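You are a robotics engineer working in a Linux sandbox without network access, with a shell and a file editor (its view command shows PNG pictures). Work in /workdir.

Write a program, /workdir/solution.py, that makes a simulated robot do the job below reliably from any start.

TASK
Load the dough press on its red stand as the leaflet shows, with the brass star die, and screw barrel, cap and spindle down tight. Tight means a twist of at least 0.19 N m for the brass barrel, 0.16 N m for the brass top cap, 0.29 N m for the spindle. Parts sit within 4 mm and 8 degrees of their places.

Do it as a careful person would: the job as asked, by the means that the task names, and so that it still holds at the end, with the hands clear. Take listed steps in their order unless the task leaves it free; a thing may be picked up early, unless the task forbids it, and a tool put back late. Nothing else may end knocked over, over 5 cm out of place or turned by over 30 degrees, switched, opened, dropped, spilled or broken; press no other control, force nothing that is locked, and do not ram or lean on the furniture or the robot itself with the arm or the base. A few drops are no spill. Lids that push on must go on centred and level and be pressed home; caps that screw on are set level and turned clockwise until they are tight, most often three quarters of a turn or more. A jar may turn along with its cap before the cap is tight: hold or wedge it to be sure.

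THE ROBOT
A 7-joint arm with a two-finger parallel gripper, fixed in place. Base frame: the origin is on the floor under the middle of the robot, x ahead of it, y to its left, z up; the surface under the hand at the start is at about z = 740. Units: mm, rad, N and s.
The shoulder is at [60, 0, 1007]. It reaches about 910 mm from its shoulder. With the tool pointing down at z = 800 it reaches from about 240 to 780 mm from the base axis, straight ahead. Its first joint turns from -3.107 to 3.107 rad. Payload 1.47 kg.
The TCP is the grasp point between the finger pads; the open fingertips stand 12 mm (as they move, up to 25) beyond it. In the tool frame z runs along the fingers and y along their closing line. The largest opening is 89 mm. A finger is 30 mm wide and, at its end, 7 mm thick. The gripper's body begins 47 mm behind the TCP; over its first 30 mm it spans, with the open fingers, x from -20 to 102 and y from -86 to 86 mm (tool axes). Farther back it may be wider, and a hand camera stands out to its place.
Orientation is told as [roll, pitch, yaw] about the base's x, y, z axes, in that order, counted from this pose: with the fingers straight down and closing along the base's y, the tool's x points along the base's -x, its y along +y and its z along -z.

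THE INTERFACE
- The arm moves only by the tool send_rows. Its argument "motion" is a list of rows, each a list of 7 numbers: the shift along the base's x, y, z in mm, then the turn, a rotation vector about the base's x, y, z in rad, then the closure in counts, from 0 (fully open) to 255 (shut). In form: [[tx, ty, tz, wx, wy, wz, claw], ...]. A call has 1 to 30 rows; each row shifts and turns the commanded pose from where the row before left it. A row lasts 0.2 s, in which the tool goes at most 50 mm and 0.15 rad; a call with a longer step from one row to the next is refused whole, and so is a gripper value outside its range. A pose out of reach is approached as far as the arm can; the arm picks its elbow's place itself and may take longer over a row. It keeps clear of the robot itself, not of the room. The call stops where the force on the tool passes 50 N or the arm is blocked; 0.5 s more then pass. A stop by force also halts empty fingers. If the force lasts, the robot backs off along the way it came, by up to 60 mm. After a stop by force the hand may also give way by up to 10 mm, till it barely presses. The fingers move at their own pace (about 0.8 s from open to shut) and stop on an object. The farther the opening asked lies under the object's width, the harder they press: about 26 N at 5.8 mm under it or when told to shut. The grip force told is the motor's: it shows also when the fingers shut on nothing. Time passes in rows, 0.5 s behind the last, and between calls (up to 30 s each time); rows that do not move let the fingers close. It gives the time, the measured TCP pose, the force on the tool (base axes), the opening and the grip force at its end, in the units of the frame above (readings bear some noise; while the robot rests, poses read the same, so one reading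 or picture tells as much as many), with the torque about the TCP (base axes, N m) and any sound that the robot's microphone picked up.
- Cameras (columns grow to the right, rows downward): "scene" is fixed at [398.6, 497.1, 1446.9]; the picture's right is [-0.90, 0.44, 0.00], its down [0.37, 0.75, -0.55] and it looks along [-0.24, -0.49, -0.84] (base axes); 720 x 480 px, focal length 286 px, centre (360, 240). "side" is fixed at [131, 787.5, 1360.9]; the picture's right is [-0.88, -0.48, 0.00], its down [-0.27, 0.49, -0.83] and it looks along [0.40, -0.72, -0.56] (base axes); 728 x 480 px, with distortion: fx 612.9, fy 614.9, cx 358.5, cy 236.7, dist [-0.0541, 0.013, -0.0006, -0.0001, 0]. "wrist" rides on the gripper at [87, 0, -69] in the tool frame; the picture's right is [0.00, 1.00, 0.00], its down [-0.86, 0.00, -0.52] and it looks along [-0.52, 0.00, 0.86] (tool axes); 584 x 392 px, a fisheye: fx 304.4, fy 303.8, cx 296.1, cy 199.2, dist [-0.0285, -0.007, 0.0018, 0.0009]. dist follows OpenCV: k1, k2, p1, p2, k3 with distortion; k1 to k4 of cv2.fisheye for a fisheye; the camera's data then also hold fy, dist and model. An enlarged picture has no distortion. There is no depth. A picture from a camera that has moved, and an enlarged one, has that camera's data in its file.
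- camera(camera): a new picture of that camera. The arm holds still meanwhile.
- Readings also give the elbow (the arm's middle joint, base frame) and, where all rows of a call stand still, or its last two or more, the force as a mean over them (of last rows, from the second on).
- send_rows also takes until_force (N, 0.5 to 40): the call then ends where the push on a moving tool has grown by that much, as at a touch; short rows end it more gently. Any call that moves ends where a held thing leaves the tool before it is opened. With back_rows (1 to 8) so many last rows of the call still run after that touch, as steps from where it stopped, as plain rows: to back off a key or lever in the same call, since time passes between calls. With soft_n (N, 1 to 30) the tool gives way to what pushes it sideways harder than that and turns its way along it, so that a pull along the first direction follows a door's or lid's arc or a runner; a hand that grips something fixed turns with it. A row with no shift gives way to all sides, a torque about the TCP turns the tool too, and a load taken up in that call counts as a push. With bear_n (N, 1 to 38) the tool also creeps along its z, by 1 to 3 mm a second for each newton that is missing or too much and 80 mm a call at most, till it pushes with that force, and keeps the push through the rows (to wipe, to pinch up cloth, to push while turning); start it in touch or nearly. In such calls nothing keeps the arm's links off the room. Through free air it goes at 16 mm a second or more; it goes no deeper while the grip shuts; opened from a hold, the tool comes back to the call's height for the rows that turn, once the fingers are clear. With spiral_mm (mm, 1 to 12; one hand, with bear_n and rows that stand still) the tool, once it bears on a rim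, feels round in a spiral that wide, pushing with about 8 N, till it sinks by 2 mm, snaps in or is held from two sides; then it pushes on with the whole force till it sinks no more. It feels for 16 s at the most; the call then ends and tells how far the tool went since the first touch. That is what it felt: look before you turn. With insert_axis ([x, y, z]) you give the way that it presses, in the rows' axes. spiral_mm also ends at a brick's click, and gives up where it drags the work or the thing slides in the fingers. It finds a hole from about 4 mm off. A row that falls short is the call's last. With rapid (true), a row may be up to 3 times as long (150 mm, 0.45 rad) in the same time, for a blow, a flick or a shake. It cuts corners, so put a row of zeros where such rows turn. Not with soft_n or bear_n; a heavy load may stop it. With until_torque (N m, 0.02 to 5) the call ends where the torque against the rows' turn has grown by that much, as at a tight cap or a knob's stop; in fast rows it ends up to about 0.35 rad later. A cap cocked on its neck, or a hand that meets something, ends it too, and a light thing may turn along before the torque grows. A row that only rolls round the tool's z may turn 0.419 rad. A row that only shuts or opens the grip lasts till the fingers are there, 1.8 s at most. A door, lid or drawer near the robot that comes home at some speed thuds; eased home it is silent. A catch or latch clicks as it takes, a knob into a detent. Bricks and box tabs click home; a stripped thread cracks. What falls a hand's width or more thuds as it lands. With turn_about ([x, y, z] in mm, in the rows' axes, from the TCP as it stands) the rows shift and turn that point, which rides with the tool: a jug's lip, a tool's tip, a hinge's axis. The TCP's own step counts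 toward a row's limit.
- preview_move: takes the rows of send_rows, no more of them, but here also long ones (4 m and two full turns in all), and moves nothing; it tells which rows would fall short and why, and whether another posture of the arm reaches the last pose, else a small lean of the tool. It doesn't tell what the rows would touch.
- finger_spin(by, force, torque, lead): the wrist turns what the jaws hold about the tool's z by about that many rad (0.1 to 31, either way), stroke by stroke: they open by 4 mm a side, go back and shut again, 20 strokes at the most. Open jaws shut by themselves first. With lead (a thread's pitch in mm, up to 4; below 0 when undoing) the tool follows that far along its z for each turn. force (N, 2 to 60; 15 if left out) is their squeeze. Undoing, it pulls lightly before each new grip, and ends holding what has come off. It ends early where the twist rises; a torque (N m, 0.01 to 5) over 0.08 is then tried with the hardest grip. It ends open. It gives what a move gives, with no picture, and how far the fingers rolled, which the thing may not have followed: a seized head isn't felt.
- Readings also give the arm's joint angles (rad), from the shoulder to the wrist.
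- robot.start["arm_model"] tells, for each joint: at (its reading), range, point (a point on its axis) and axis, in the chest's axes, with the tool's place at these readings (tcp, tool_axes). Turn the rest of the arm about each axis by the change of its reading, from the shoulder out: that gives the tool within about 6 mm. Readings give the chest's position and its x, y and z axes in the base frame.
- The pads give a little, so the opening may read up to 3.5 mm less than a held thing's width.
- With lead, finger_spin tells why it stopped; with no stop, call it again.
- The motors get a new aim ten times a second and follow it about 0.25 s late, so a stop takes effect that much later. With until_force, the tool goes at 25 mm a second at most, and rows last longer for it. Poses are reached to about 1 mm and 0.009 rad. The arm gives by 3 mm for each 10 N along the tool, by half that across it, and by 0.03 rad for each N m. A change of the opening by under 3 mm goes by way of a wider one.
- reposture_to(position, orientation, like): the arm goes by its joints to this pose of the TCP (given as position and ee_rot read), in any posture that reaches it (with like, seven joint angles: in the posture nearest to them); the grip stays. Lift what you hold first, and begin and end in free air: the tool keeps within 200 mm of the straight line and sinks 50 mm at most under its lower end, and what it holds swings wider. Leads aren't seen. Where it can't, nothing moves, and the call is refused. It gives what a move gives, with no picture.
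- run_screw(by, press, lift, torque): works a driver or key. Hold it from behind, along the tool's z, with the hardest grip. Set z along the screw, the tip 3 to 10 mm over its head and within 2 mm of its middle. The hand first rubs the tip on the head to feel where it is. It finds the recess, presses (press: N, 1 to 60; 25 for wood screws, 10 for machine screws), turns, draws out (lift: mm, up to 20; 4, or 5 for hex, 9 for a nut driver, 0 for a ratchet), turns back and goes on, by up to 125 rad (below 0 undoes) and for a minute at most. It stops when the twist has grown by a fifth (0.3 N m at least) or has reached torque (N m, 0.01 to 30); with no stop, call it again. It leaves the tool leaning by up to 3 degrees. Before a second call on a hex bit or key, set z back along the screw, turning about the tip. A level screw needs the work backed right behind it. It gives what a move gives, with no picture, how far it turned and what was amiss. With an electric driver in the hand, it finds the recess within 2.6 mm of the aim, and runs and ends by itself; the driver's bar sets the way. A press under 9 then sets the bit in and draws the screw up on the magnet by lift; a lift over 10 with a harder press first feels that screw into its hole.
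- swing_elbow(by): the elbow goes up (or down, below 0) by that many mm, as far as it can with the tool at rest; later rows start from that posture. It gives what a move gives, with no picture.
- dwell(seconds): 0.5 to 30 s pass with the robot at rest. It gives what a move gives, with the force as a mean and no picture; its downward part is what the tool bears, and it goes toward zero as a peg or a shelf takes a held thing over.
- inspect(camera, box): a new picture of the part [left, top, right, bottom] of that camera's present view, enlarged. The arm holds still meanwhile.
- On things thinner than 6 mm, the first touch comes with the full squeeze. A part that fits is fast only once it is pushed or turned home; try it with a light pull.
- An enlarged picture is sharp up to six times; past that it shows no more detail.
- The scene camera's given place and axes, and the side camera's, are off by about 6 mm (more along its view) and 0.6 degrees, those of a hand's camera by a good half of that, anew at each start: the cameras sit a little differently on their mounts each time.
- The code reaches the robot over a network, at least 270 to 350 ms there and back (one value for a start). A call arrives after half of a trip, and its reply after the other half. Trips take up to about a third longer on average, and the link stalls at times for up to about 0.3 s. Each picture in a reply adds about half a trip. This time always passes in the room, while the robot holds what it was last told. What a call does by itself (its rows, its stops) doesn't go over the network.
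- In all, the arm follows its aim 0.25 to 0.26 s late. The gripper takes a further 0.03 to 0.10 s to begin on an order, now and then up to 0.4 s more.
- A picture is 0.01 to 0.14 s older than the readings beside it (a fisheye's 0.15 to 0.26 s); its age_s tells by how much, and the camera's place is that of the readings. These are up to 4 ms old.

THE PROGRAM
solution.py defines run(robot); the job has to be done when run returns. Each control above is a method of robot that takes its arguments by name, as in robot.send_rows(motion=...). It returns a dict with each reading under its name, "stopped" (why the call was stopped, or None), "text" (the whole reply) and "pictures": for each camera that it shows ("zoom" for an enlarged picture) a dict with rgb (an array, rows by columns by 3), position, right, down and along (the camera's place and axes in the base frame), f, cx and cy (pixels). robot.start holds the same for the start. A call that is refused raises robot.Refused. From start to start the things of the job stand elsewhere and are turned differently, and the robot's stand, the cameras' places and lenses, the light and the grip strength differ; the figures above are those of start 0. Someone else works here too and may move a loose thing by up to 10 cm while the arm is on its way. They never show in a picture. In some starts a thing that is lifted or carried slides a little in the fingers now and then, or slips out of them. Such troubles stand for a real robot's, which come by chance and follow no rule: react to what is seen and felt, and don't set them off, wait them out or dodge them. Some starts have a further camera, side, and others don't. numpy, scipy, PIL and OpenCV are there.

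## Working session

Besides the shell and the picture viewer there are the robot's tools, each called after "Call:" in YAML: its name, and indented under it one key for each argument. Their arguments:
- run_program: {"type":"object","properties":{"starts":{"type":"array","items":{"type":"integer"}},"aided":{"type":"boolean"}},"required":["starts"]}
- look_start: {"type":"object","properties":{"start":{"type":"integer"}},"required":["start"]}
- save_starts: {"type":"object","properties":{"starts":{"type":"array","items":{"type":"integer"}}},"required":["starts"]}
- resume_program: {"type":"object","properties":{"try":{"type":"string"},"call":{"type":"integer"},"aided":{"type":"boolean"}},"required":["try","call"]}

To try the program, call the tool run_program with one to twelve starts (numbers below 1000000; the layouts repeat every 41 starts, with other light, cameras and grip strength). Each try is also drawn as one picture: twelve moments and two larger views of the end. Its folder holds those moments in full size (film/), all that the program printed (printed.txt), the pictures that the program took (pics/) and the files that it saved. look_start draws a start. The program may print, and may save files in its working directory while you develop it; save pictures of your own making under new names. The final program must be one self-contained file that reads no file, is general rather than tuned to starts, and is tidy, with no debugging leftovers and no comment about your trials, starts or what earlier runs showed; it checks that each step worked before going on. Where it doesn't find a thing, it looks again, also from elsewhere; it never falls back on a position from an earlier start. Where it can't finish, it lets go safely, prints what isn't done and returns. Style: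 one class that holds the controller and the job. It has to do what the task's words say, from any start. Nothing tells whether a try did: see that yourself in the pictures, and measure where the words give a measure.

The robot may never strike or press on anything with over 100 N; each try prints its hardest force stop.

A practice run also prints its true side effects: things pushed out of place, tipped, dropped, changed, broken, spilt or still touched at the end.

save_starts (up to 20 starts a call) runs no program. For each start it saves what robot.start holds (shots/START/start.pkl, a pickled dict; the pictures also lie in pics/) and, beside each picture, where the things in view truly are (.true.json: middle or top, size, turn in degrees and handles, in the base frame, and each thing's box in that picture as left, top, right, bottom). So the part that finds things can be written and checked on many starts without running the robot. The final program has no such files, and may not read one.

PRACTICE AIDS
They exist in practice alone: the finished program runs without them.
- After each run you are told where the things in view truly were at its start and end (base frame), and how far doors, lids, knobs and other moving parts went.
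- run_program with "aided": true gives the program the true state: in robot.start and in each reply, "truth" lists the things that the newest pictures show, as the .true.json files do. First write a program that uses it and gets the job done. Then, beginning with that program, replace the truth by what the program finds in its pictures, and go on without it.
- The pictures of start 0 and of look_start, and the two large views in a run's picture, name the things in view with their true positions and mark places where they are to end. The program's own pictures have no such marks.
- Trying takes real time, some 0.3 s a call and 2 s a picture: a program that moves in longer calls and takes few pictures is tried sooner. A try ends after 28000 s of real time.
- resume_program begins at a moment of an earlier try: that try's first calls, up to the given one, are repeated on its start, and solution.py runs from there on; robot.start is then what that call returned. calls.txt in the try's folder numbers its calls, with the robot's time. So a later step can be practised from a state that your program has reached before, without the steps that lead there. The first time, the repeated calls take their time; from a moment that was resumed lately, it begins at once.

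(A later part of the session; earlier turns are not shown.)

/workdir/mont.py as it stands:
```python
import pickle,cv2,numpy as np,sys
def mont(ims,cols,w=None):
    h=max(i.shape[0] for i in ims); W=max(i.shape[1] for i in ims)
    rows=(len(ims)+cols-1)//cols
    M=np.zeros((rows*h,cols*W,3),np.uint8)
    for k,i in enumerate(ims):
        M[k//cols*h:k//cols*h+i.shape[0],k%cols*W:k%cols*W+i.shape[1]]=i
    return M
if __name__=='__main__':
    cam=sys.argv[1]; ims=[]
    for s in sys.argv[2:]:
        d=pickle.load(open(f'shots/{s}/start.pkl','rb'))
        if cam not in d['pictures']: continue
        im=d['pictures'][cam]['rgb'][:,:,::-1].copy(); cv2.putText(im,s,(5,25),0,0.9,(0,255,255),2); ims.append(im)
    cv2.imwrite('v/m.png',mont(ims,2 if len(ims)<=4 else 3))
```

Call:
run_program:
  starts: [1]
  aided: true

```text
start 1: the program ran to its end; ended at 80 s after 66 calls; force stops 0; side effects: none; picture: runs/004_start1/film.png
truly, at the start (base frame, mm): brass star die middle [430.0, 121.0, 746.0], turned -96.0 degrees; dough roll middle [416.0, -276.0, 764.0], turned 174.0 degrees; white piston middle [660.0, 43.0, 753.0], turned 157.0 degrees; brass barrel middle [364.0, -34.0, 787.0], turned 75.0 degrees; brass top cap middle [549.0, -380.0, 760.0], turned 103.0 degrees; spindle middle [638.0, -134.0, 796.0], turned -79.0 degrees; die board middle [545.0, 185.0, 745.0], turned -90.0 degrees; spindle board middle [594.0, -142.0, 765.0], turned -79.0 degrees; steel ribbon die middle [495.0, 227.0, 755.0], turned -90.0 degrees; orange laddu middle [490.0, 340.0, 763.0], turned -176.0 degrees; press leaflet middle [842.0, -80.0, 873.0], turned -95.0 degrees; cup of fried rings middle [563.0, 340.0, 760.0], turned -35.0 degrees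; steel saucer middle [529.0, -318.0, 746.0], turned 91.0 degrees; cup of fried coils middle [636.0, 340.0, 760.0], turned 106.0 degrees
truly, at the end (base frame, mm): brass star die middle [430.0, 121.0, 746.0], turned -96.0 degrees; dough roll middle [416.0, -276.0, 764.0], turned 174.0 degrees; white piston middle [660.0, 43.0, 753.0], turned 157.0 degrees; brass barrel middle [364.0, -34.0, 787.0], turned 75.0 degrees; brass top cap middle [549.0, -380.0, 760.0], turned 103.0 degrees; spindle middle [638.0, -134.0, 796.0], turned -79.0 degrees; steel saucer middle [529.0, -318.0, 746.0], turned 91.0 degrees; spindle board middle [594.0, -142.0, 765.0], turned -79.0 degrees; rice flour tin middle [300.0, -740.0, 1008.0], turned 90.0 degrees; rice flour tin lid middle [300.0, -740.0, 1064.0], turned 90.0 degrees
250.4, 1059.8]; out of reach, approached as far as the arm can: row 6 (row 6: joint 7 at its end (1 is at the shoulder); short by 19.0 mm and 0.07 rad); joints allow a turn about the tool's z of: [6.109, 0.0]; chest position: [0.1, 0.0, 1006.9]; chest axes: [[1.0, 0.0, 0.0], [0.0, 1.0, 0.0], [0.0, 0.0, 1.0]]
>> rows | t: 74.8; position: [559.8, -299.7, 949.1]; ee_rot: [0.0, 0.173, -0.005]; wrist_force: [-0.2, 0.0, -0.1]; wrist_torque: [-0.02, 0.0, -0.03]; opening: 88.6; grip_force: 0.0; joint angles: [1.958, -1.468, -1.129, 1.241, -1.602, 2.194, -3.06]; elbow: [214.2, -250.4, 1059.8]; out of reach, approached as far as the arm can: row 1 (row 1: joint 7 at its end (1 is at the shoulder); short by 30.0 mm and 0.105 rad); joints allow a turn about the tool's z of: [6.109, 0.0]; chest position: [-0.0, 0.0, 1006.9]; chest axes: [[1.0, 0.0, 0.0], [0.0, 1.0, 0.0], [0.0, 0.0, 1.0]]
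>> rows | t: 76.3; position: [558.8, -299.2, 950.1]; ee_rot: [0.0, 0.173, -0.005]; wrist_force: [-1.1, -0.7, 0.0]; wrist_torque: [-0.01, 0.0, -0.01]; opening: 88.6; grip_force: 0.1; joint angles: [1.955, -1.468, -1.127, 1.244, -1.599, 2.196, -3.056]; elbow: [212.4, -248.3, 1060.1]; joints allow a turn about the tool's z of: [6.109, 0.0]; chest position: [-0.0, 0.0, 1006.9]; chest axes: [[1.0, 0.0, 0.0], [0.0, 1.0, 0.0], [0.0, 0.0, 1.0]]
>> rows | t: 77.8; position: [488.6, -343.0, 950.1]; ee_rot: [-0.003, -0.199, 0.001]; wrist_force: [0.1, -1.0, 0.6]; wrist_torque: [0.01, 0.01, 0.0]; opening: 88.6; grip_force: 0.0; joint angles: [1.443, -1.689, -1.037, 1.819, -1.583, 1.918, -3.061]; elbow: [66.7, -297.0, 998.2]; out of reach, approached as far as the arm can: row 3 (row 3: joint 7 at its end (1 is at the shoulder); short by 8.0 mm and 0.035 rad); joints allow a turn about the tool's z of: [6.109, 0.0]; chest position: [-0.0, 0.0, 1006.9]; chest axes: [[1.0, -0.0001, 0.0], [0.0001, 1.0, 0.0], [0.0, 0.0, 1.0]]
>> rows | t: 79.0; position: [481.8, -347.5, 943.8]; ee_rot: [0.002, -0.23, -0.016]; wrist_force: [0.0, 0.3, -0.3]; wrist_torque: [-0.05, 0.0, 0.0]; opening: 88.6; grip_force: 0.0; joint angles: [1.351, -1.637, -1.114, 1.864, -1.52, 1.798, -3.06]; elbow: [42.3, -297.5, 1012.8]; out of reach, approached as far as the arm can: row 1 (row 1: joint 7 at its end (1 is at the shoulder); short by 18.0 mm and 0.07 rad); joints allow a turn about the tool's z of: [6.109, 0.0]; chest position: [-0.0, 0.0, 1006.9]; chest axes: [[1.0, -0.0001, 0.0], [0.0001, 1.0, -0.0001], [0.0, 0.0001, 1.0]]
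```

```bash
cd /workdir; ls runs/004_start1; grep -c "out of reach" runs/004_start1/printed.txt; python3 -c "
import cv2,glob
from mont import mont
f=sorted(glob.glob('runs/004_start1/pics/*zoom*.png'));print(len(f))
cv2.imwrite('v/m1.png',mont([cv2.imread(x)[::-1,::-1] for x in f[0:8:2]+f[1:8:2]],4))
cv2.imwrite('v/m2.png',mont([cv2.imread(x) for x in f[8:14]],3))
cv2.imwrite('v/m3.png',mont([cv2.imread(x) for x in f[14:]],4))
"
```

```text
barrel0.pkl
barrel1.pkl
calls.txt
cap0.pkl
cap1.pkl
die0.pkl
die1.pkl
dough0.pkl
dough1.pkl
film
film.png
neck0.pkl
neck1.pkl
pics
piston0.pkl
piston1.pkl
printed.txt
solution.py
spindle0.pkl
spindle1.pkl
12
22
```

View /workdir/v/m1.png

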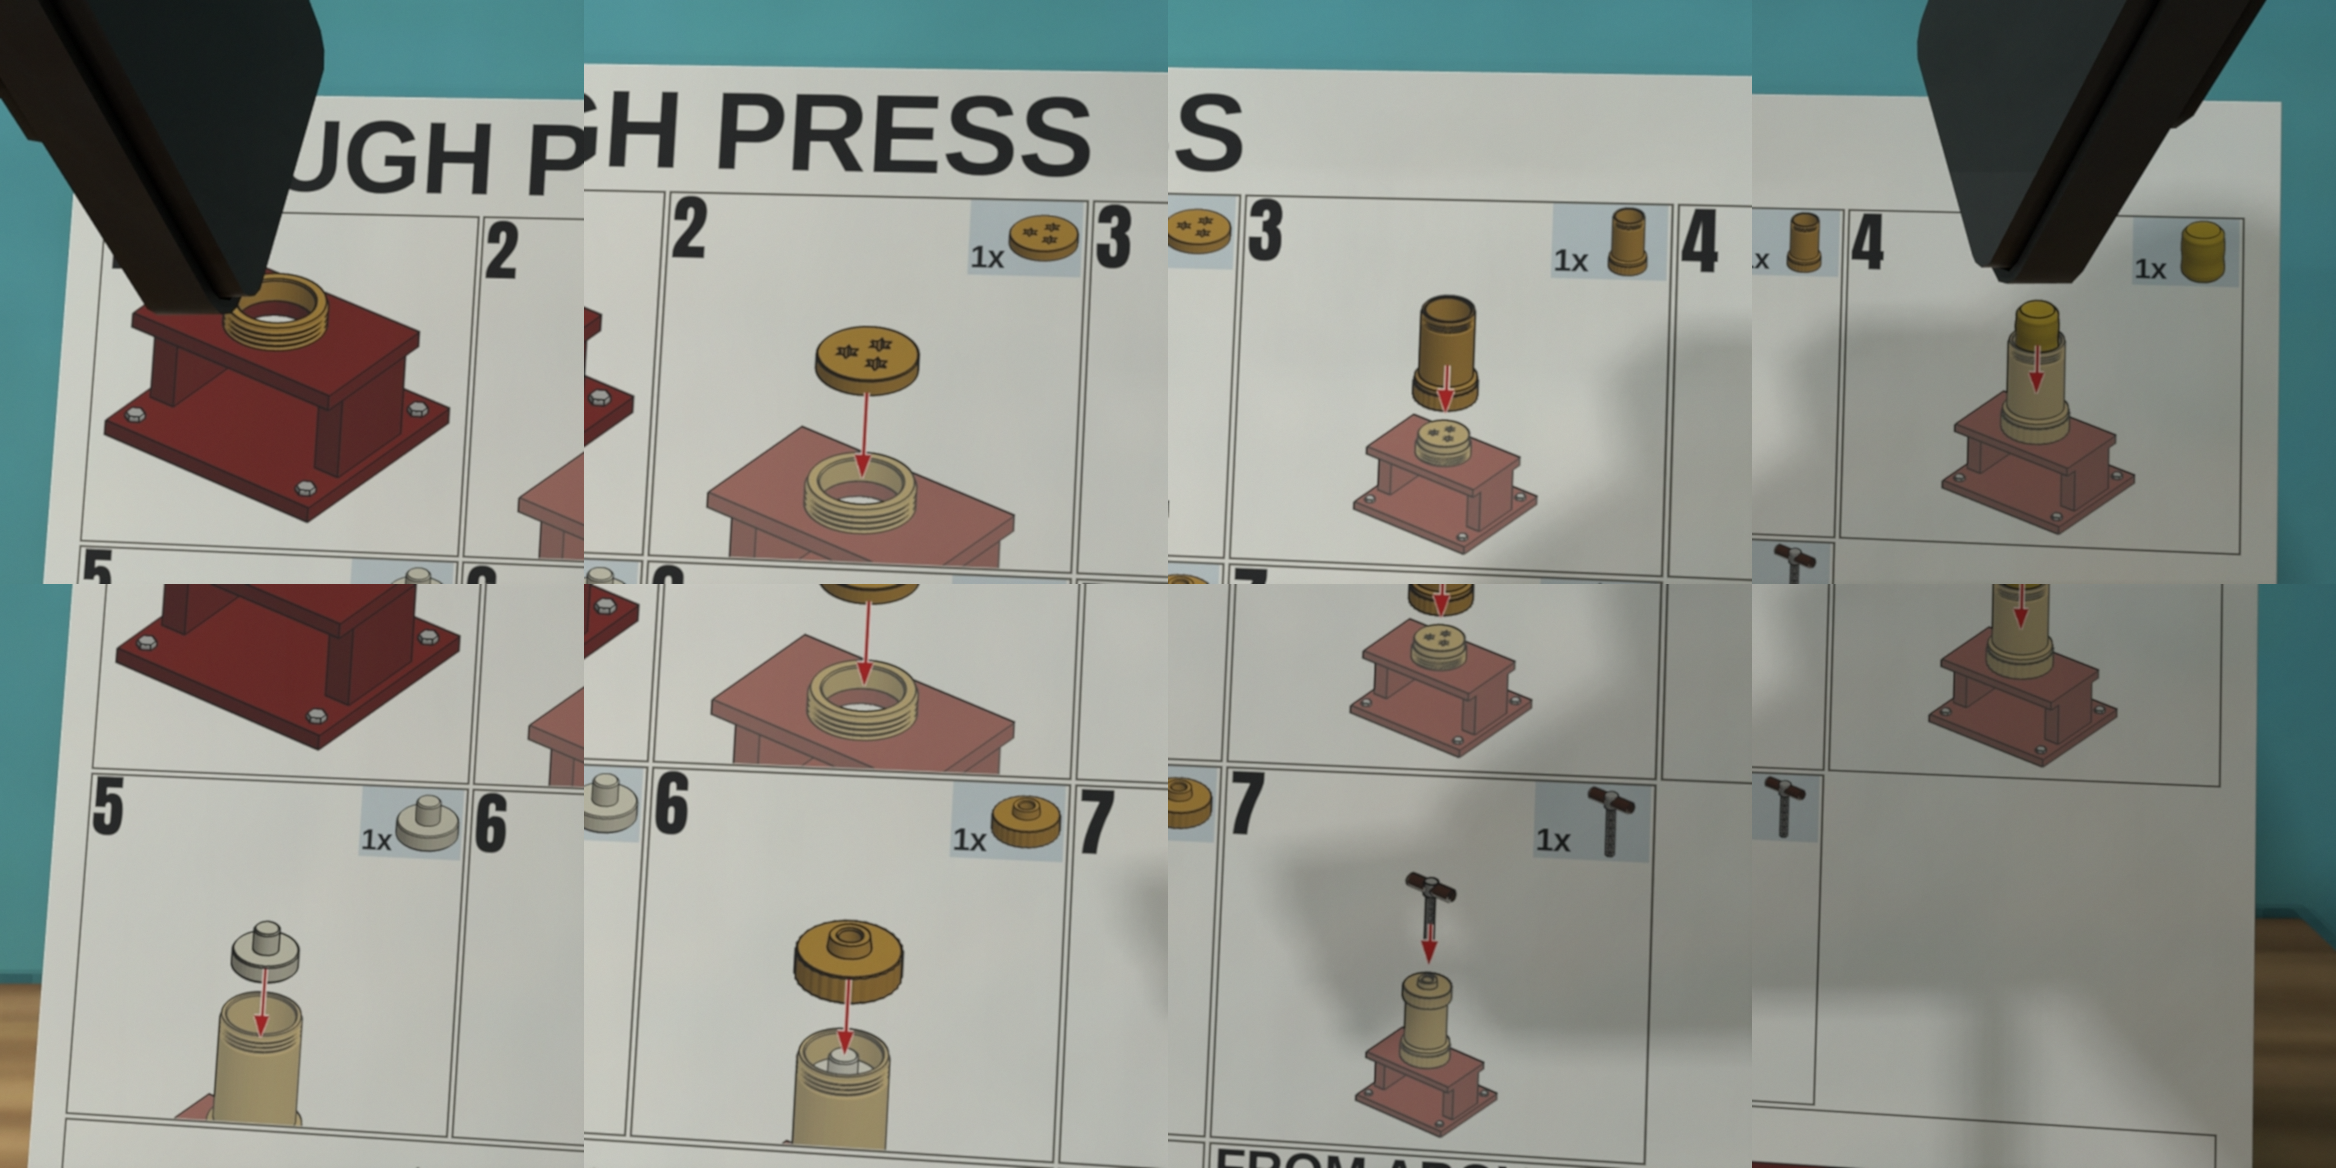

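View /workdir/v/m2.png

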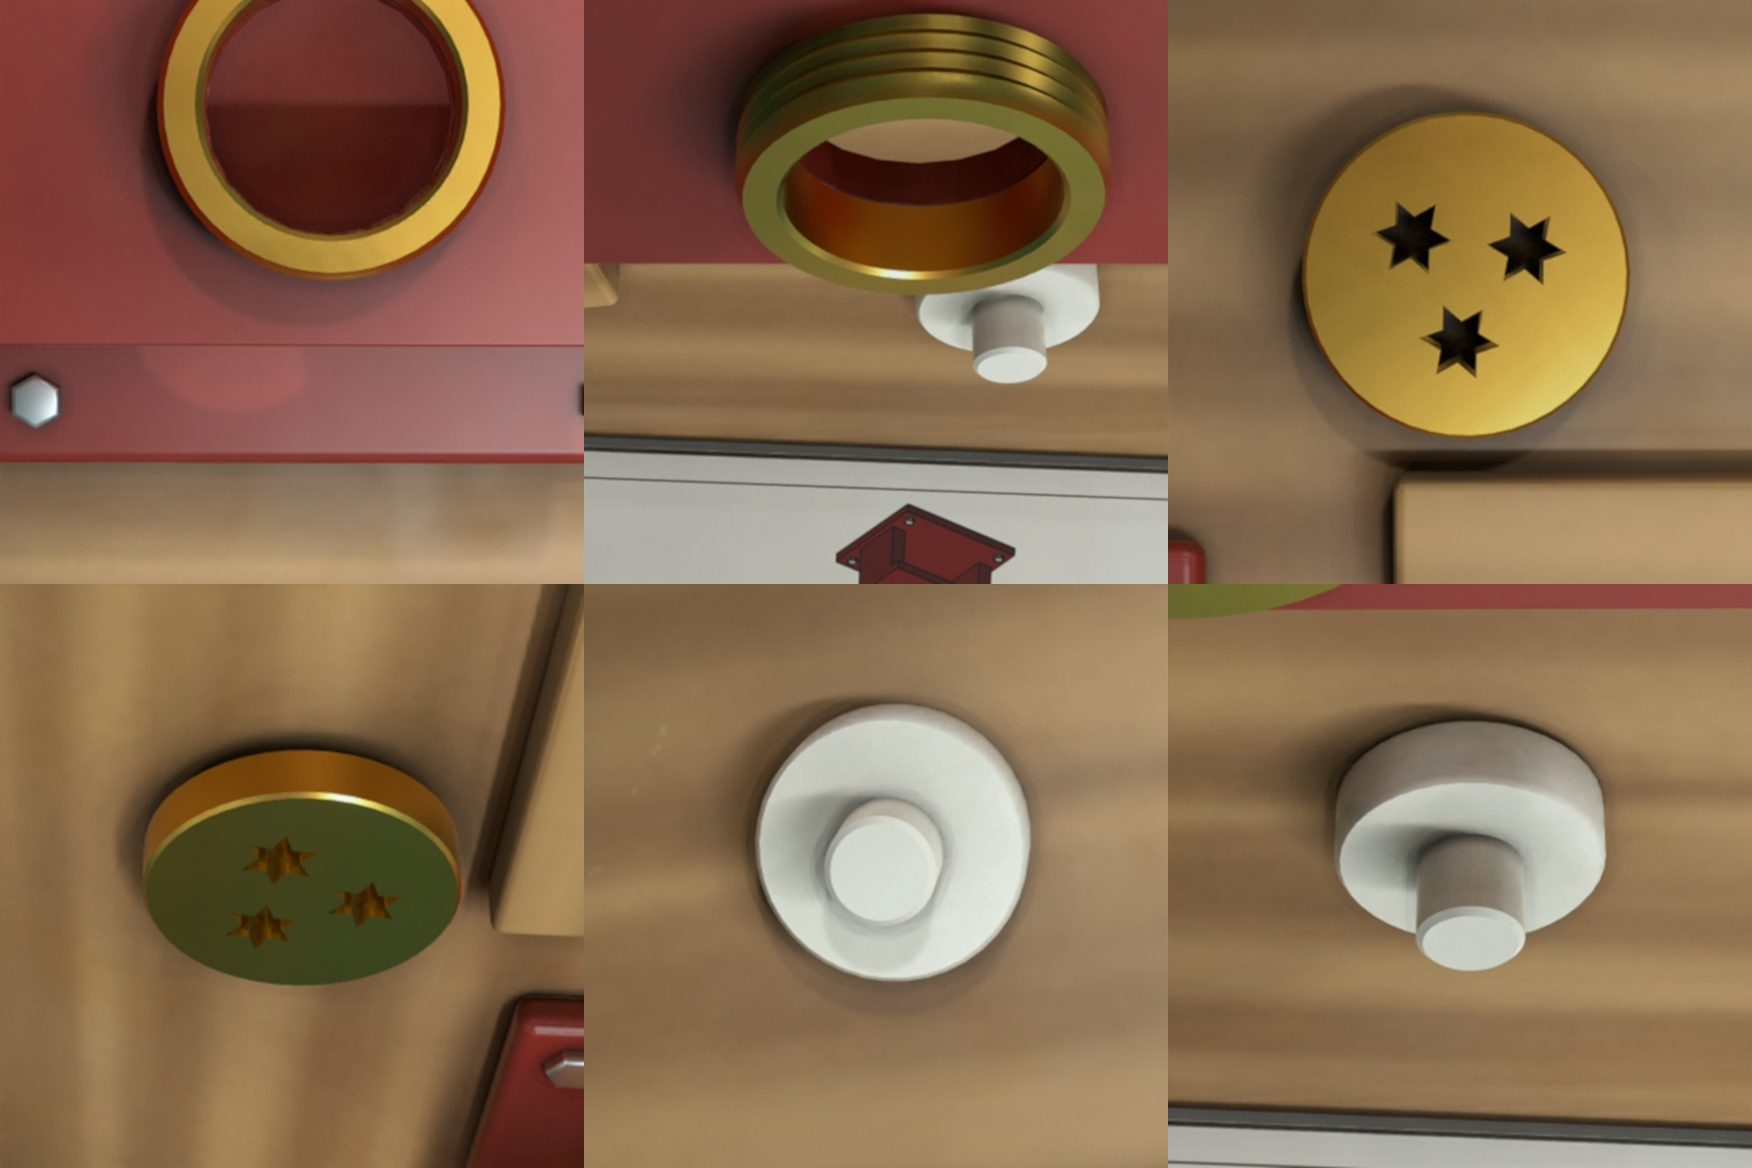

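View /workdir/v/m3.png

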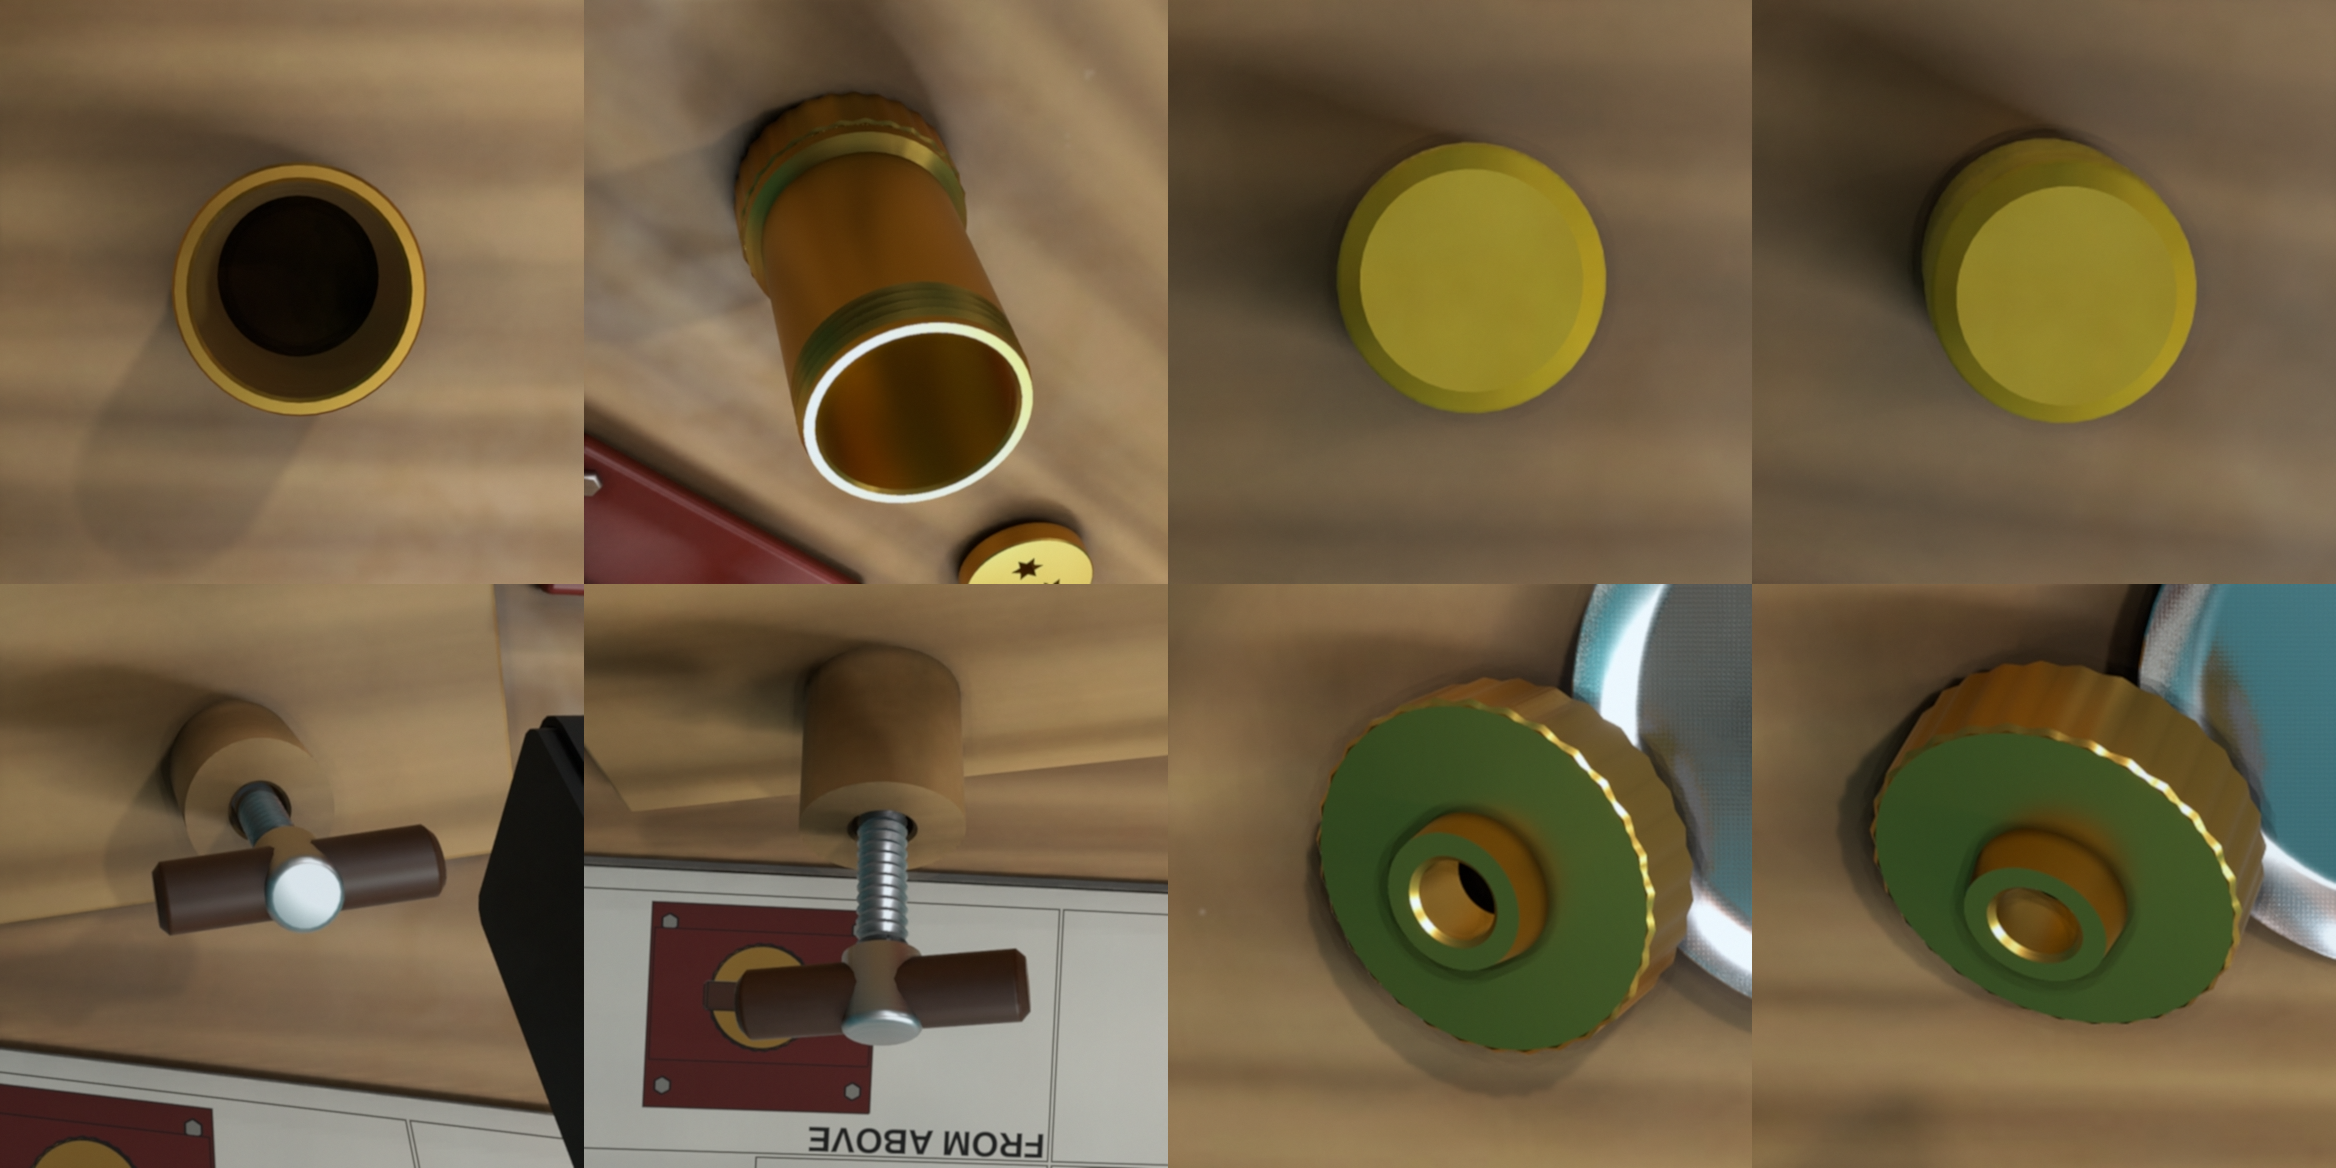

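```bash
cd /workdir; cat > base.py <<'E'
import numpy as np, cv2, pickle
from scipy.spatial.transform import Rotation as Rot
R0=np.diag([-1.,1.,-1.]); UP=np.array([0,0,1.])
def rot_of(rpy): return Rot.from_euler('xyz',rpy).as_matrix()@R0
def rpy_of(R): return Rot.from_matrix(R@R0.T).as_euler('xyz')
def wrap(a): return (a+np.pi)%(2*np.pi)-np.pi
def expm(w): return Rot.from_rotvec(w).as_matrix()
def logm(R): return Rot.from_matrix(R).as_rotvec()
def lean_of(axis):
    c=np.cross(UP,axis); n=np.linalg.norm(c)
    return c/n*np.arctan2(n,axis[2]) if n>1e-9 else np.zeros(3)
def tool(yaw,axis=UP): return expm(lean_of(np.asarray(axis,float)))@expm([0,0,yaw])@R0
def split(R):
    l=lean_of(-R[:,2]); M=expm(-l)@R@R0
    return np.arctan2(M[1,0],M[0,0]),l
def project(c,P):
    q=(np.asarray(P,float)-c['position'])@np.array([c['right'],c['down'],c['along']]).T
    x,y,z=q[...,0],q[...,1],q[...,2]; fy=c.get('fy',c['f']); m=c.get('model')
    if m=='fisheye':
        r=np.hypot(x,y)+1e-9; t=np.arctan2(r,z); k=c['dist']; t2=t*t
        s=t*(1+t2*(k[0]+t2*(k[1]+t2*(k[2]+t2*k[3]))))/r; u,v=x*s,y*s
    else:
        u,v=x/z,y/z
        if m=='radial':
            k=c['dist']; r2=u*u+v*v; g=1+r2*(k[0]+r2*(k[1]+r2*k[4]))
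            u,v=u*g+2*k[2]*u*v+k[3]*(r2+2*u*u),v*g+k[2]*(r2+2*v*v)+2*k[3]*u*v
    return np.stack([c['cx']+c['f']*u,c['cy']+fy*v],-1)
class B:
    def __init__(s,robot):
        s.r=robot; s.last=robot.start; s.claw=0; s.n=0; s.quiet=False
        s.cam0=None
    @property
    def p(s): return np.array(s.last['position'],float)
    @property
    def R(s): return rot_of(s.last['ee_rot'])
    def note(s,res,tag=''):
        if 'position' in res: s.last=res
        t=[l for l in res['text'].split('\n') if not l.startswith(('chest','elbow','joints allow'))]
        if not s.quiet or res['stopped']: print('>>',tag,'|','; '.join(t).replace('wrist_','').replace('position','p').replace('joint angles','q')[:900])
        return res
    def rows(s,rows,tag='rows',**kw):
        return s.note(s.r.send_rows(motion=[[float(v) for v in r] for r in rows],**kw),tag)
    def go(s,p,R=None,step=45,astep=0.14,short=False,**kw):
        R=s.R if R is None else R; p=np.array(p,float); p0=s.p
        y0,l0=split(s.R); y1,l1=split(R)
        w0=p0-s.R[:,2]*200; w1=p-R[:,2]*200
        dy=wrap(y1-y0)
        if not short:
            j=s.last['joint angles'][6]+wrap(np.arctan2(w1[1],w1[0]-60)-np.arctan2(w0[1],w0[0]-60))-dy
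            dy+=j-wrap(j)
        n=int(max(1,np.ceil(np.linalg.norm(p-p0)/step),np.ceil((abs(dy)+np.linalg.norm(l1-l0))/astep)))
        Rs=[expm(l0+(l1-l0)*k/n)@expm([0,0,y0+dy*k/n])@R0 for k in range(n+1)]
        rows=[[*((p-p0)/n),*logm(Rs[k+1]@Rs[k].T),s.claw] for k in range(n)]
        while rows:
            res=s.rows(rows[:30],'go',**kw); rows=rows[30:]
            if res['stopped']: break
        return res
    def grip(s,c):
        s.claw=c; return s.rows([[0,0,0,0,0,0,c]],'grip')
    def save(s,res,name):
        pickle.dump(res,open(name+'.pkl','wb'))
    def wristcam(s):
        c=dict(f=304.4,fy=303.8,cx=296.1,cy=199.2,dist=[-0.0285,-0.007,0.0018,0.0009],model='fisheye')
        R=s.R; c['position']=s.p+R@[87,0,-69]; c['right']=R@[0,1,0]; c['down']=R@[-0.8557,0,-0.5175]; c['along']=R@[-0.5175,0,0.8557]
        return c
    def zoom(s,P,rad,cam=None,name=None):
        c=s.wristcam() if cam is None else cam[1]
        u=project(c,P); h=max(c['f']*rad/np.linalg.norm(np.array(P)-c['position']),20)
        H,W=(392,584) if cam is None else c['rgb'].shape[:2]
        box=[int(max(0,u[0]-h)),int(max(0,u[1]-h)),int(min(W,u[0]+h)),int(min(H,u[1]+h))]
        r=s.r.inspect(camera='wrist' if cam is None else cam[0],box=box); r['tool']=(s.p,s.R)
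        if name: s.save(r,name)
        return r
    def natural(s,p,yaw):
        az=np.arctan2(p[1],p[0]-60)
        return s.note(s.r.reposture_to(position=[float(v) for v in p],orientation=[0.,0.,float(wrap(yaw))],like=[float(az),-0.1,0.,1.8,0.,1.4,float(wrap(az-np.pi-yaw))]),'repost')
E
cat base.py > solution.py; cat >> solution.py <<'E'
def run(robot):
    b=B(robot)
    b.natural([480,15,1020],-0.7)
    N=np.array([533,8,815.])
    k=0
    for yaw,ax,d in ((-0.7,UP,80),(-1.57,UP,160),(-2.3,UP,80),(-3.14,UP,80),(-3.14,[-0.4,0,0.92],120),(-3.9,UP,160),(-4.7,UP,80),(-4.7,[0,0.4,0.92],80),(-4.7,[0,-0.4,0.92],80),(-5.5,UP,80)):
        R=tool(yaw,np.array(ax)/np.linalg.norm(ax))
        b.go(N-R@[0,0,d],R)
        b.zoom(N,45,name=f'neck{k}'); k+=1
    r=robot.camera(camera='wrist'); b.save(r,'w')
E
```

```text
(no output)
```

Call:
run_program:
  starts: [1]
  aided: true

```text
start 1: the program ran to its end; ended at 29 s after 22 calls; force stops 0; side effects: none; picture: runs/005_start1/film.png
truly, at the start (base frame, mm): brass star die middle [430.0, 121.0, 746.0], turned -96.0 degrees; dough roll middle [416.0, -276.0, 764.0], turned 174.0 degrees; white piston middle [660.0, 43.0, 753.0], turned 157.0 degrees; brass barrel middle [364.0, -34.0, 787.0], turned 75.0 degrees; brass top cap middle [549.0, -380.0, 760.0], turned 103.0 degrees; spindle middle [638.0, -134.0, 796.0], turned -79.0 degrees; die board middle [545.0, 185.0, 745.0], turned -90.0 degrees; spindle board middle [594.0, -142.0, 765.0], turned -79.0 degrees; steel ribbon die middle [495.0, 227.0, 755.0], turned -90.0 degrees; orange laddu middle [490.0, 340.0, 763.0], turned -176.0 degrees; press leaflet middle [842.0, -80.0, 873.0], turned -95.0 degrees; cup of fried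 rings middle [563.0, 340.0, 760.0], turned -35.0 degrees; steel saucer middle [529.0, -318.0, 746.0], turned 91.0 degrees; cup of fried coils middle [636.0, 340.0, 760.0], turned 106.0 degrees
truly, at the end (base frame, mm): brass star die middle [430.0, 121.0, 746.0], turned -96.0 degrees; dough roll middle [416.0, -276.0, 764.0], turned 174.0 degrees; white piston middle [660.0, 43.0, 753.0], turned 157.0 degrees; brass barrel middle [364.0, -34.0, 787.0], turned 75.0 degrees; brass top cap middle [549.0, -380.0, 760.0], turned 103.0 degrees; spindle middle [638.0, -134.0, 796.0], turned -79.0 degrees; spindle board middle [594.0, -142.0, 765.0], turned -79.0 degrees; die board middle [545.0, 185.0, 745.0], turned -90.0 degrees; steel ribbon die middle [495.0, 227.0, 755.0], turned -90.0 degrees; press leaflet middle [842.0, -80.0, 873.0], turned -95.0 degrees; steel saucer middle [529.0, -318.0, 746.0], turned 91.0 degrees; cup of fried rings middle [563.0, 340.0, 760.0], turned -35.0 degrees; orange laddu middle [490.0, 340.0, 763.0], turned -176.0 degrees; cup of fried coils middle [636.0, 340.0, 760.0], turned 106.0 degrees; cup of fried rings middle [563.0, 413.0, 760.0], turned -82.0 degrees; orange laddu middle [490.0, 413.0, 763.0], turned 137.0 degrees
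>> repost | t: 2.3; p: [480.0, 15.4, 1019.2]; ee_rot: [0.002, 0.0, -0.702]; force: [-0.1, -0.2, 0.3]; torque: [-0.03, -0.01, 0.02]; opening: 88.6; grip_force: 0.1; q: [0.311, -0.202, -0.25, 2.098, -0.052, 1.239, -2.358]
>> go | t: 4.0; p: [532.2, 8.3, 894.6]; ee_rot: [0.0, 0.0, -0.702]; force: [1.3, -0.4, -0.7]; torque: [0.0, 0.04, 0.01]; opening: 88.6; grip_force: 0.0; q: [0.29, 0.098, -0.278, 2.149, 0.035, 0.901, -2.449]
>> go | t: 6.8; p: [532.4, 7.4, 976.1]; ee_rot: [-0.002, 0.0, -1.565]; force: [0.2, 0.1, -0.9]; torque: [-0.04, 0.01, 0.01]; opening: 88.6; grip_force: 0.0; q: [0.3, 0.007, -0.284, 2.007, 0.002, 1.131, -1.562]
>> go | t: 9.5; p: [534.5, 8.6, 895.2]; ee_rot: [0.003, 0.0, -2.304]; force: [1.3, -0.3, 0.8]; torque: [-0.01, 0.04, 0.01]; opening: 88.6; grip_force: 0.1; q: [0.302, 0.103, -0.29, 2.14, 0.035, 0.901, -0.846]
>> go | t: 12.2; p: [532.3, 7.5, 895.0]; ee_rot: [-0.003, 0.004, -3.138]; force: [-0.1, 0.3, 0.4]; torque: [0.01, 0.03, -0.02]; opening: 88.6; grip_force: 0.0; q: [0.33, 0.096, -0.321, 2.15, 0.042, 0.895, -0.019]
>> go | t: 14.3; p: [486.1, 7.9, 924.6]; ee_rot: [0.003, 0.412, -3.136]; force: [0.4, 0.6, 0.3]; torque: [0.02, 0.0, -0.01]; opening: 88.6; grip_force: 0.0; q: [0.271, -0.332, -0.269, 2.653, -0.222, 0.405, 0.18]
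>> go | t: 17.6; p: [531.5, 7.4, 976.3]; ee_rot: [-0.002, -0.005, 2.383]; force: [0.2, 0.2, -0.2]; torque: [0.02, 0.01, 0.01]; opening: 88.6; grip_force: 0.0; q: [0.243, 0.003, -0.229, 2.009, 0.007, 1.131, 0.771]
>> go | t: 20.1; p: [532.3, 8.3, 894.8]; ee_rot: [0.002, -0.002, 1.581]; force: [0.6, -0.3, -0.6]; torque: [-0.01, -0.01, 0.02]; opening: 88.6; grip_force: 0.1; q: [0.25, 0.099, -0.239, 2.143, 0.031, 0.904, 1.553]
>> go | t: 22.1; p: [533.8, 40.6, 887.9]; ee_rot: [0.003, 0.408, 1.579]; force: [-0.1, -0.2, 0.9]; torque: [0.0, -0.03, 0.0]; opening: 88.6; grip_force: 0.0; q: [0.428, 0.19, -0.187, 2.068, -0.422, 1.031, 2.051]
>> go | t: 25.0; p: [533.8, -23.7, 888.6]; ee_rot: [-0.014, -0.405, 1.594]; force: [-0.4, -0.8, -0.6]; torque: [-0.04, -0.01, 0.0]; opening: 88.6; grip_force: 0.0; q: [0.04, 0.176, -0.265, 2.084, 0.518, 1.04, 1.026]
>> go | t: 28.2; p: [533.4, 6.6, 895.5]; ee_rot: [0.002, 0.0, 0.777]; force: [1.0, 1.2, -0.7]; torque: [-0.01, 0.02, -0.03]; opening: 88.6; grip_force: 0.0; q: [0.274, 0.099, -0.265, 2.142, 0.035, 0.904, 2.353]
```

```bash
cd /workdir; python3 -c "
import cv2,glob
from mont import mont
f=sorted(glob.glob('runs/005_start1/pics/*zoom*.png'));print(len(f))
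cv2.imwrite('v/m1.png',mont([cv2.resize(cv2.imread(x),None,fx=.6,fy=.6,interpolation=cv2.INTER_AREA) for x in f],5))
"
```

```text
10
```

View /workdir/v/m1.png

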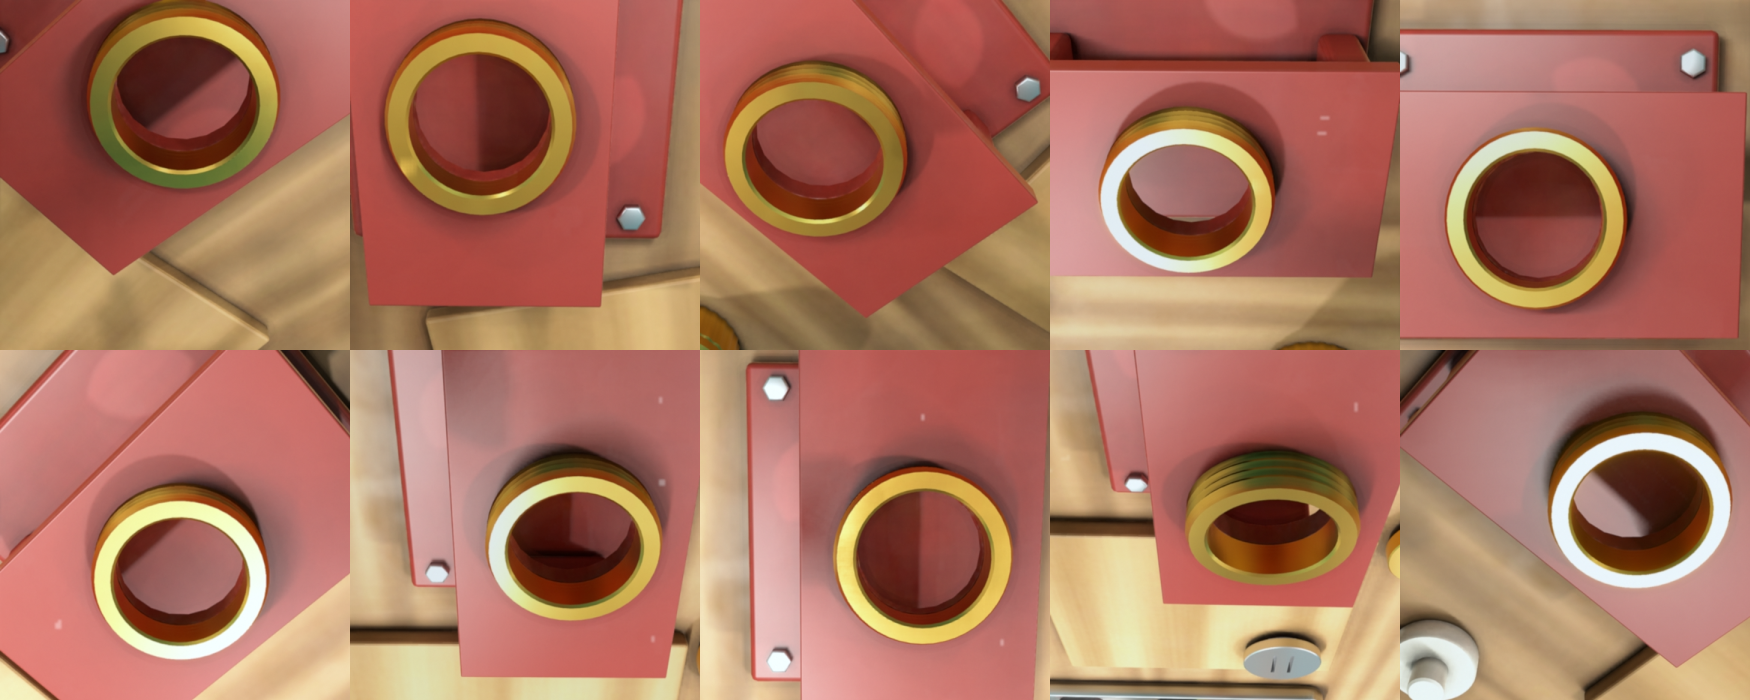

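```bash
cd /workdir; cat > meas.py <<'E'
import pickle,glob,cv2,numpy as np
from base import *
from mont import mont
from scipy.optimize import least_squares
def load(f):
    return pickle.load(open(f,'rb'))['pictures']['zoom']
def corr(c,x):
    A=np.array([c['right'],c['down'],c['along']]); d=dict(c); d['position']=c['position']+A.T@x[:3]
    A=expm(x[3:])@A; d['right'],d['down'],d['along']=A; return d
def ring(p,R,r,h,n=90):
    a=np.arange(n)*2*np.pi/n
    return p+np.c_[r*np.cos(a),r*np.sin(a),np.full(n,h)]@R.T
def edges(im,uv,w):
    t=np.roll(uv,-1,0)-np.roll(uv,1,0); n=np.c_[t[:,1],-t[:,0]]; n/=np.linalg.norm(n,axis=1)[:,None]
    s=np.arange(-w,w+.1,.5); X=(uv[:,None]+n[:,None]*s[None,:,None]).astype(np.float32)
    I=cv2.remap(im,X[...,0],X[...,1],cv2.INTER_LINEAR,borderMode=cv2.BORDER_REPLICATE)
    g=np.linalg.norm(np.gradient(I,axis=1),axis=2); k=g.argmax(1)
    return uv+n*s[k][:,None],n,g.max(1)
if __name__=='__main__':
    V=[load(f'runs/005_start1/neck{k}.pkl') for k in range(10)]
    IM=[cv2.GaussianBlur(v['rgb'].astype(np.float32),(0,0),1) for v in V]
    c0=np.array([(178,97),(481-350,121),(815-700,162),(1187-1050,201),(1535-1400,218),(180,580-350),(574-350,548-350),(923-700,557-350),(1272-1050,535-350),(1641-1400,511-350)])/.6
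    x=np.r_[533,8,815,np.zeros(6),24,18.5]
    r=least_squares(lambda y:np.r_[np.concatenate([project(corr(v,y[3:9]),y[:3])-c for v,c in zip(V,c0)])/5,y[3:6]/3,y[6:9]/.006],x[:9]); x[:9]=r.x; print(r.x.round(3))
    for w in (14,10,6,4,3,3):
        obs=[(v,j,edges(im,project(corr(v,x[3:9]),ring(x[:3],np.eye(3),x[9+j],0)),w)) for v,im in zip(V,IM) for j in (0,1)]
        def f(y): return np.concatenate([((project(corr(v,y[3:9]),ring(y[:3],np.eye(3),y[9+j],0))-e[0])*e[1]).sum(1) for v,j,e in obs])
        r=least_squares(f,x,loss='cauchy',f_scale=1,x_scale=[1]*6+[.005]*3+[1,1]); x=r.x; print(x.round(4),np.median(abs(r.fun)))
    print([round(float(np.median(abs(a))),2) for a in r.fun.reshape(20,-1)])
    np.save('he1.npy',x)
E
python3 meas.py
```

```text
[5.19673e+02 2.04160e+01 8.12447e+02 1.00000e-02 2.34600e+00 1.39400e+00
 4.00000e-03 2.00000e-03 1.00000e-03]
[ 5.197530e+02  2.073180e+01  8.140829e+02 -9.007000e-01 -3.160000e-02
 -4.348800e+00  1.400000e-02 -1.600000e-03 -1.000000e-04  2.467070e+01
  1.997880e+01] 0.7635837446547413
[ 5.198100e+02  2.063670e+01  8.141848e+02 -1.102600e+00  2.757000e-01
 -3.470700e+00  1.220000e-02 -2.700000e-03  1.100000e-03  2.459530e+01
  1.992720e+01] 0.7106381227087419
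[ 5.198071e+02  2.063190e+01  8.141742e+02 -1.100500e+00  2.986000e-01
 -3.412100e+00  1.210000e-02 -2.700000e-03  1.300000e-03  2.458740e+01
  1.992180e+01] 0.53317664092799
[ 5.198415e+02  2.063780e+01  8.142045e+02 -9.176000e-01  2.702000e-01
 -3.337400e+00  1.220000e-02 -1.700000e-03 -5.000000e-04  2.457770e+01
  1.992700e+01] 0.5795268940127419
[ 5.198087e+02  2.057750e+01  8.142042e+02 -1.222400e+00  2.875000e-01
 -3.155800e+00  1.200000e-02 -3.500000e-03  2.500000e-03  2.455360e+01
  1.992420e+01] 0.5487814845112191
[ 5.198377e+02  2.059870e+01  8.142206e+02 -1.059200e+00  2.872000e-01
 -3.141200e+00  1.200000e-02 -2.600000e-03  8.000000e-04  2.455230e+01
  1.992140e+01] 0.5194007120098927
[0.94, 0.94, 0.52, 0.52, 2.95, 2.98, 0.06, 0.46, 0.52, 0.53, 0.5, 0.49, 1.54, 1.53, 0.55, 0.52, 0.07, 0.46, 0.51, 0.97]
```

```bash
cd /workdir; cat > t.py <<'E'
from meas import *
x=np.load('he1.npy')
for k in range(10):
    d=pickle.load(open(f'runs/005_start1/neck{k}.pkl','rb')); v=d['pictures']['zoom']; p,R=d['tool']
    im=cv2.GaussianBlur(v['rgb'].astype(np.float32),(0,0),1); c=corr(v,x[3:9])
    obs=[edges(im,project(c,ring(x[:3],np.eye(3),x[9+j],0)),7) for j in (0,1)]
    r=least_squares(lambda y:np.concatenate([((project(c,ring(x[:3]+y,np.eye(3),x[9+j],0))-e[0])*e[1]).sum(1) for j,e in enumerate(obs)]),np.zeros(3),loss='cauchy')
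    print(k,r.x.round(2),np.median(abs(r.fun)).round(2),(R.T@(v['position']-p)).round(2),(R.T@v['along']).round(4),(R.T@v['right']).round(4),v['f'],v['age_s'])
E
python3 t.py
```

```text
0 [0.08 0.08 0.32] 0.28 [ 87.5   -0.14 -69.2 ] [-0.5181  0.001   0.8553] [-2.0000e-04  1.0001e+00 -1.2000e-03] 1060.1 0.168
1 [-0.06 -0.09 -0.69] 0.32 [ 87.    -0.13 -69.6 ] [-5.17e-01  6.00e-04  8.56e-01] [ 7.e-04  1.e+00 -2.e-04] 1497.3 0.171
2 [-0.62  0.12  0.19] 0.4 [ 86.67  -1.14 -69.4 ] [-0.5178  0.0017  0.8554] [ 2.4e-03  1.0e+00 -4.0e-04] 1066.2 0.173
3 [ 0.09 -0.03  0.03] 0.22 [ 86.58  -0.8  -69.05] [-0.5173  0.0009  0.8557] [ 3.e-04  1.e+00 -9.e-04] 1057.6 0.159
4 [-0.12  0.11 -0.54] 0.18 [ 86.96  -0.4  -68.62] [-5.195e-01 -1.000e-04  8.545e-01] [-0.0019  1.     -0.001 ] 1271.5 0.17
5 [-0.21  0.12 -0.35] 0.2 [ 86.31  -0.15 -69.43] [-5.169e-01 -4.000e-04  8.561e-01] [-1.3e-03  1.0e+00 -4.0e-04] 1485.4 0.185
6 [ 0.11 -0.63  0.3 ] 0.16 [ 86.57  -0.18 -69.37] [-5.164e-01 -8.000e-04  8.562e-01] [-1.000e-03  9.999e-01  3.000e-04] 1057.6 0.181
7 [ 0.13 -0.18  0.24] 0.22 [ 85.75  -0.27 -69.59] [-0.5168  0.002   0.8562] [ 2.800e-03  9.999e-01 -7.000e-04] 1049.9 0.165
8 [ 0.02 -0.15  0.04] 0.27 [ 86.17   0.1  -69.05] [-5.164e-01 -7.000e-04  8.563e-01] [-1.4e-03  1.0e+00 -1.0e-04] 1058.4 0.157
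9 [-0.18 -0.05  0.55] 0.21 [ 87.26   0.68 -68.4 ] [-5.190e-01  8.000e-04  8.547e-01] [-2.0e-04  1.0e+00 -1.1e-03] 1065.3 0.156
```

```bash
cd /workdir; cat > t.py <<'E'
from meas import *
x=np.load('he1.npy')
def rect(c,ctr,z,half,res):
    g=np.arange(-half,half,res); X,Y=np.meshgrid(g,g,indexing='ij')
    uv=project(c,np.stack([ctr[0]-X,ctr[1]-Y,np.full_like(X,z)],-1)).astype(np.float32)
    return cv2.remap(c['rgb'],uv[...,0],uv[...,1],cv2.INTER_LINEAR)[:,:,::-1].copy()
c=corr(pickle.load(open('runs/005_start1/w.pkl','rb'))['pictures']['wrist'],x[3:9])
ims=[rect(c,x,z,100,.4) for z in (802,)]
for k in (1,3,8): ims.append(rect(corr(load(f'runs/005_start1/neck{k}.pkl'),x[3:9]),x,802,100,.4))
for im in ims:
    for k in range(0,500,25): im[k,:8]=255; im[:8,k]=255
    cv2.circle(im,(250,250),63,(0,255,0),1)
cv2.imwrite('v/m1.png',mont(ims,4))
E
python3 t.py; python3 mont.py scene 7 8 9 10 11 13 14 19 24 26 27 30; python3 -c "
import cv2
i=cv2.imread('v/m.png'); cv2.imwrite('v/m.png',cv2.resize(i,None,fx=.8,fy=.8,interpolation=cv2.INTER_AREA))"
```

```text
(no output)
```

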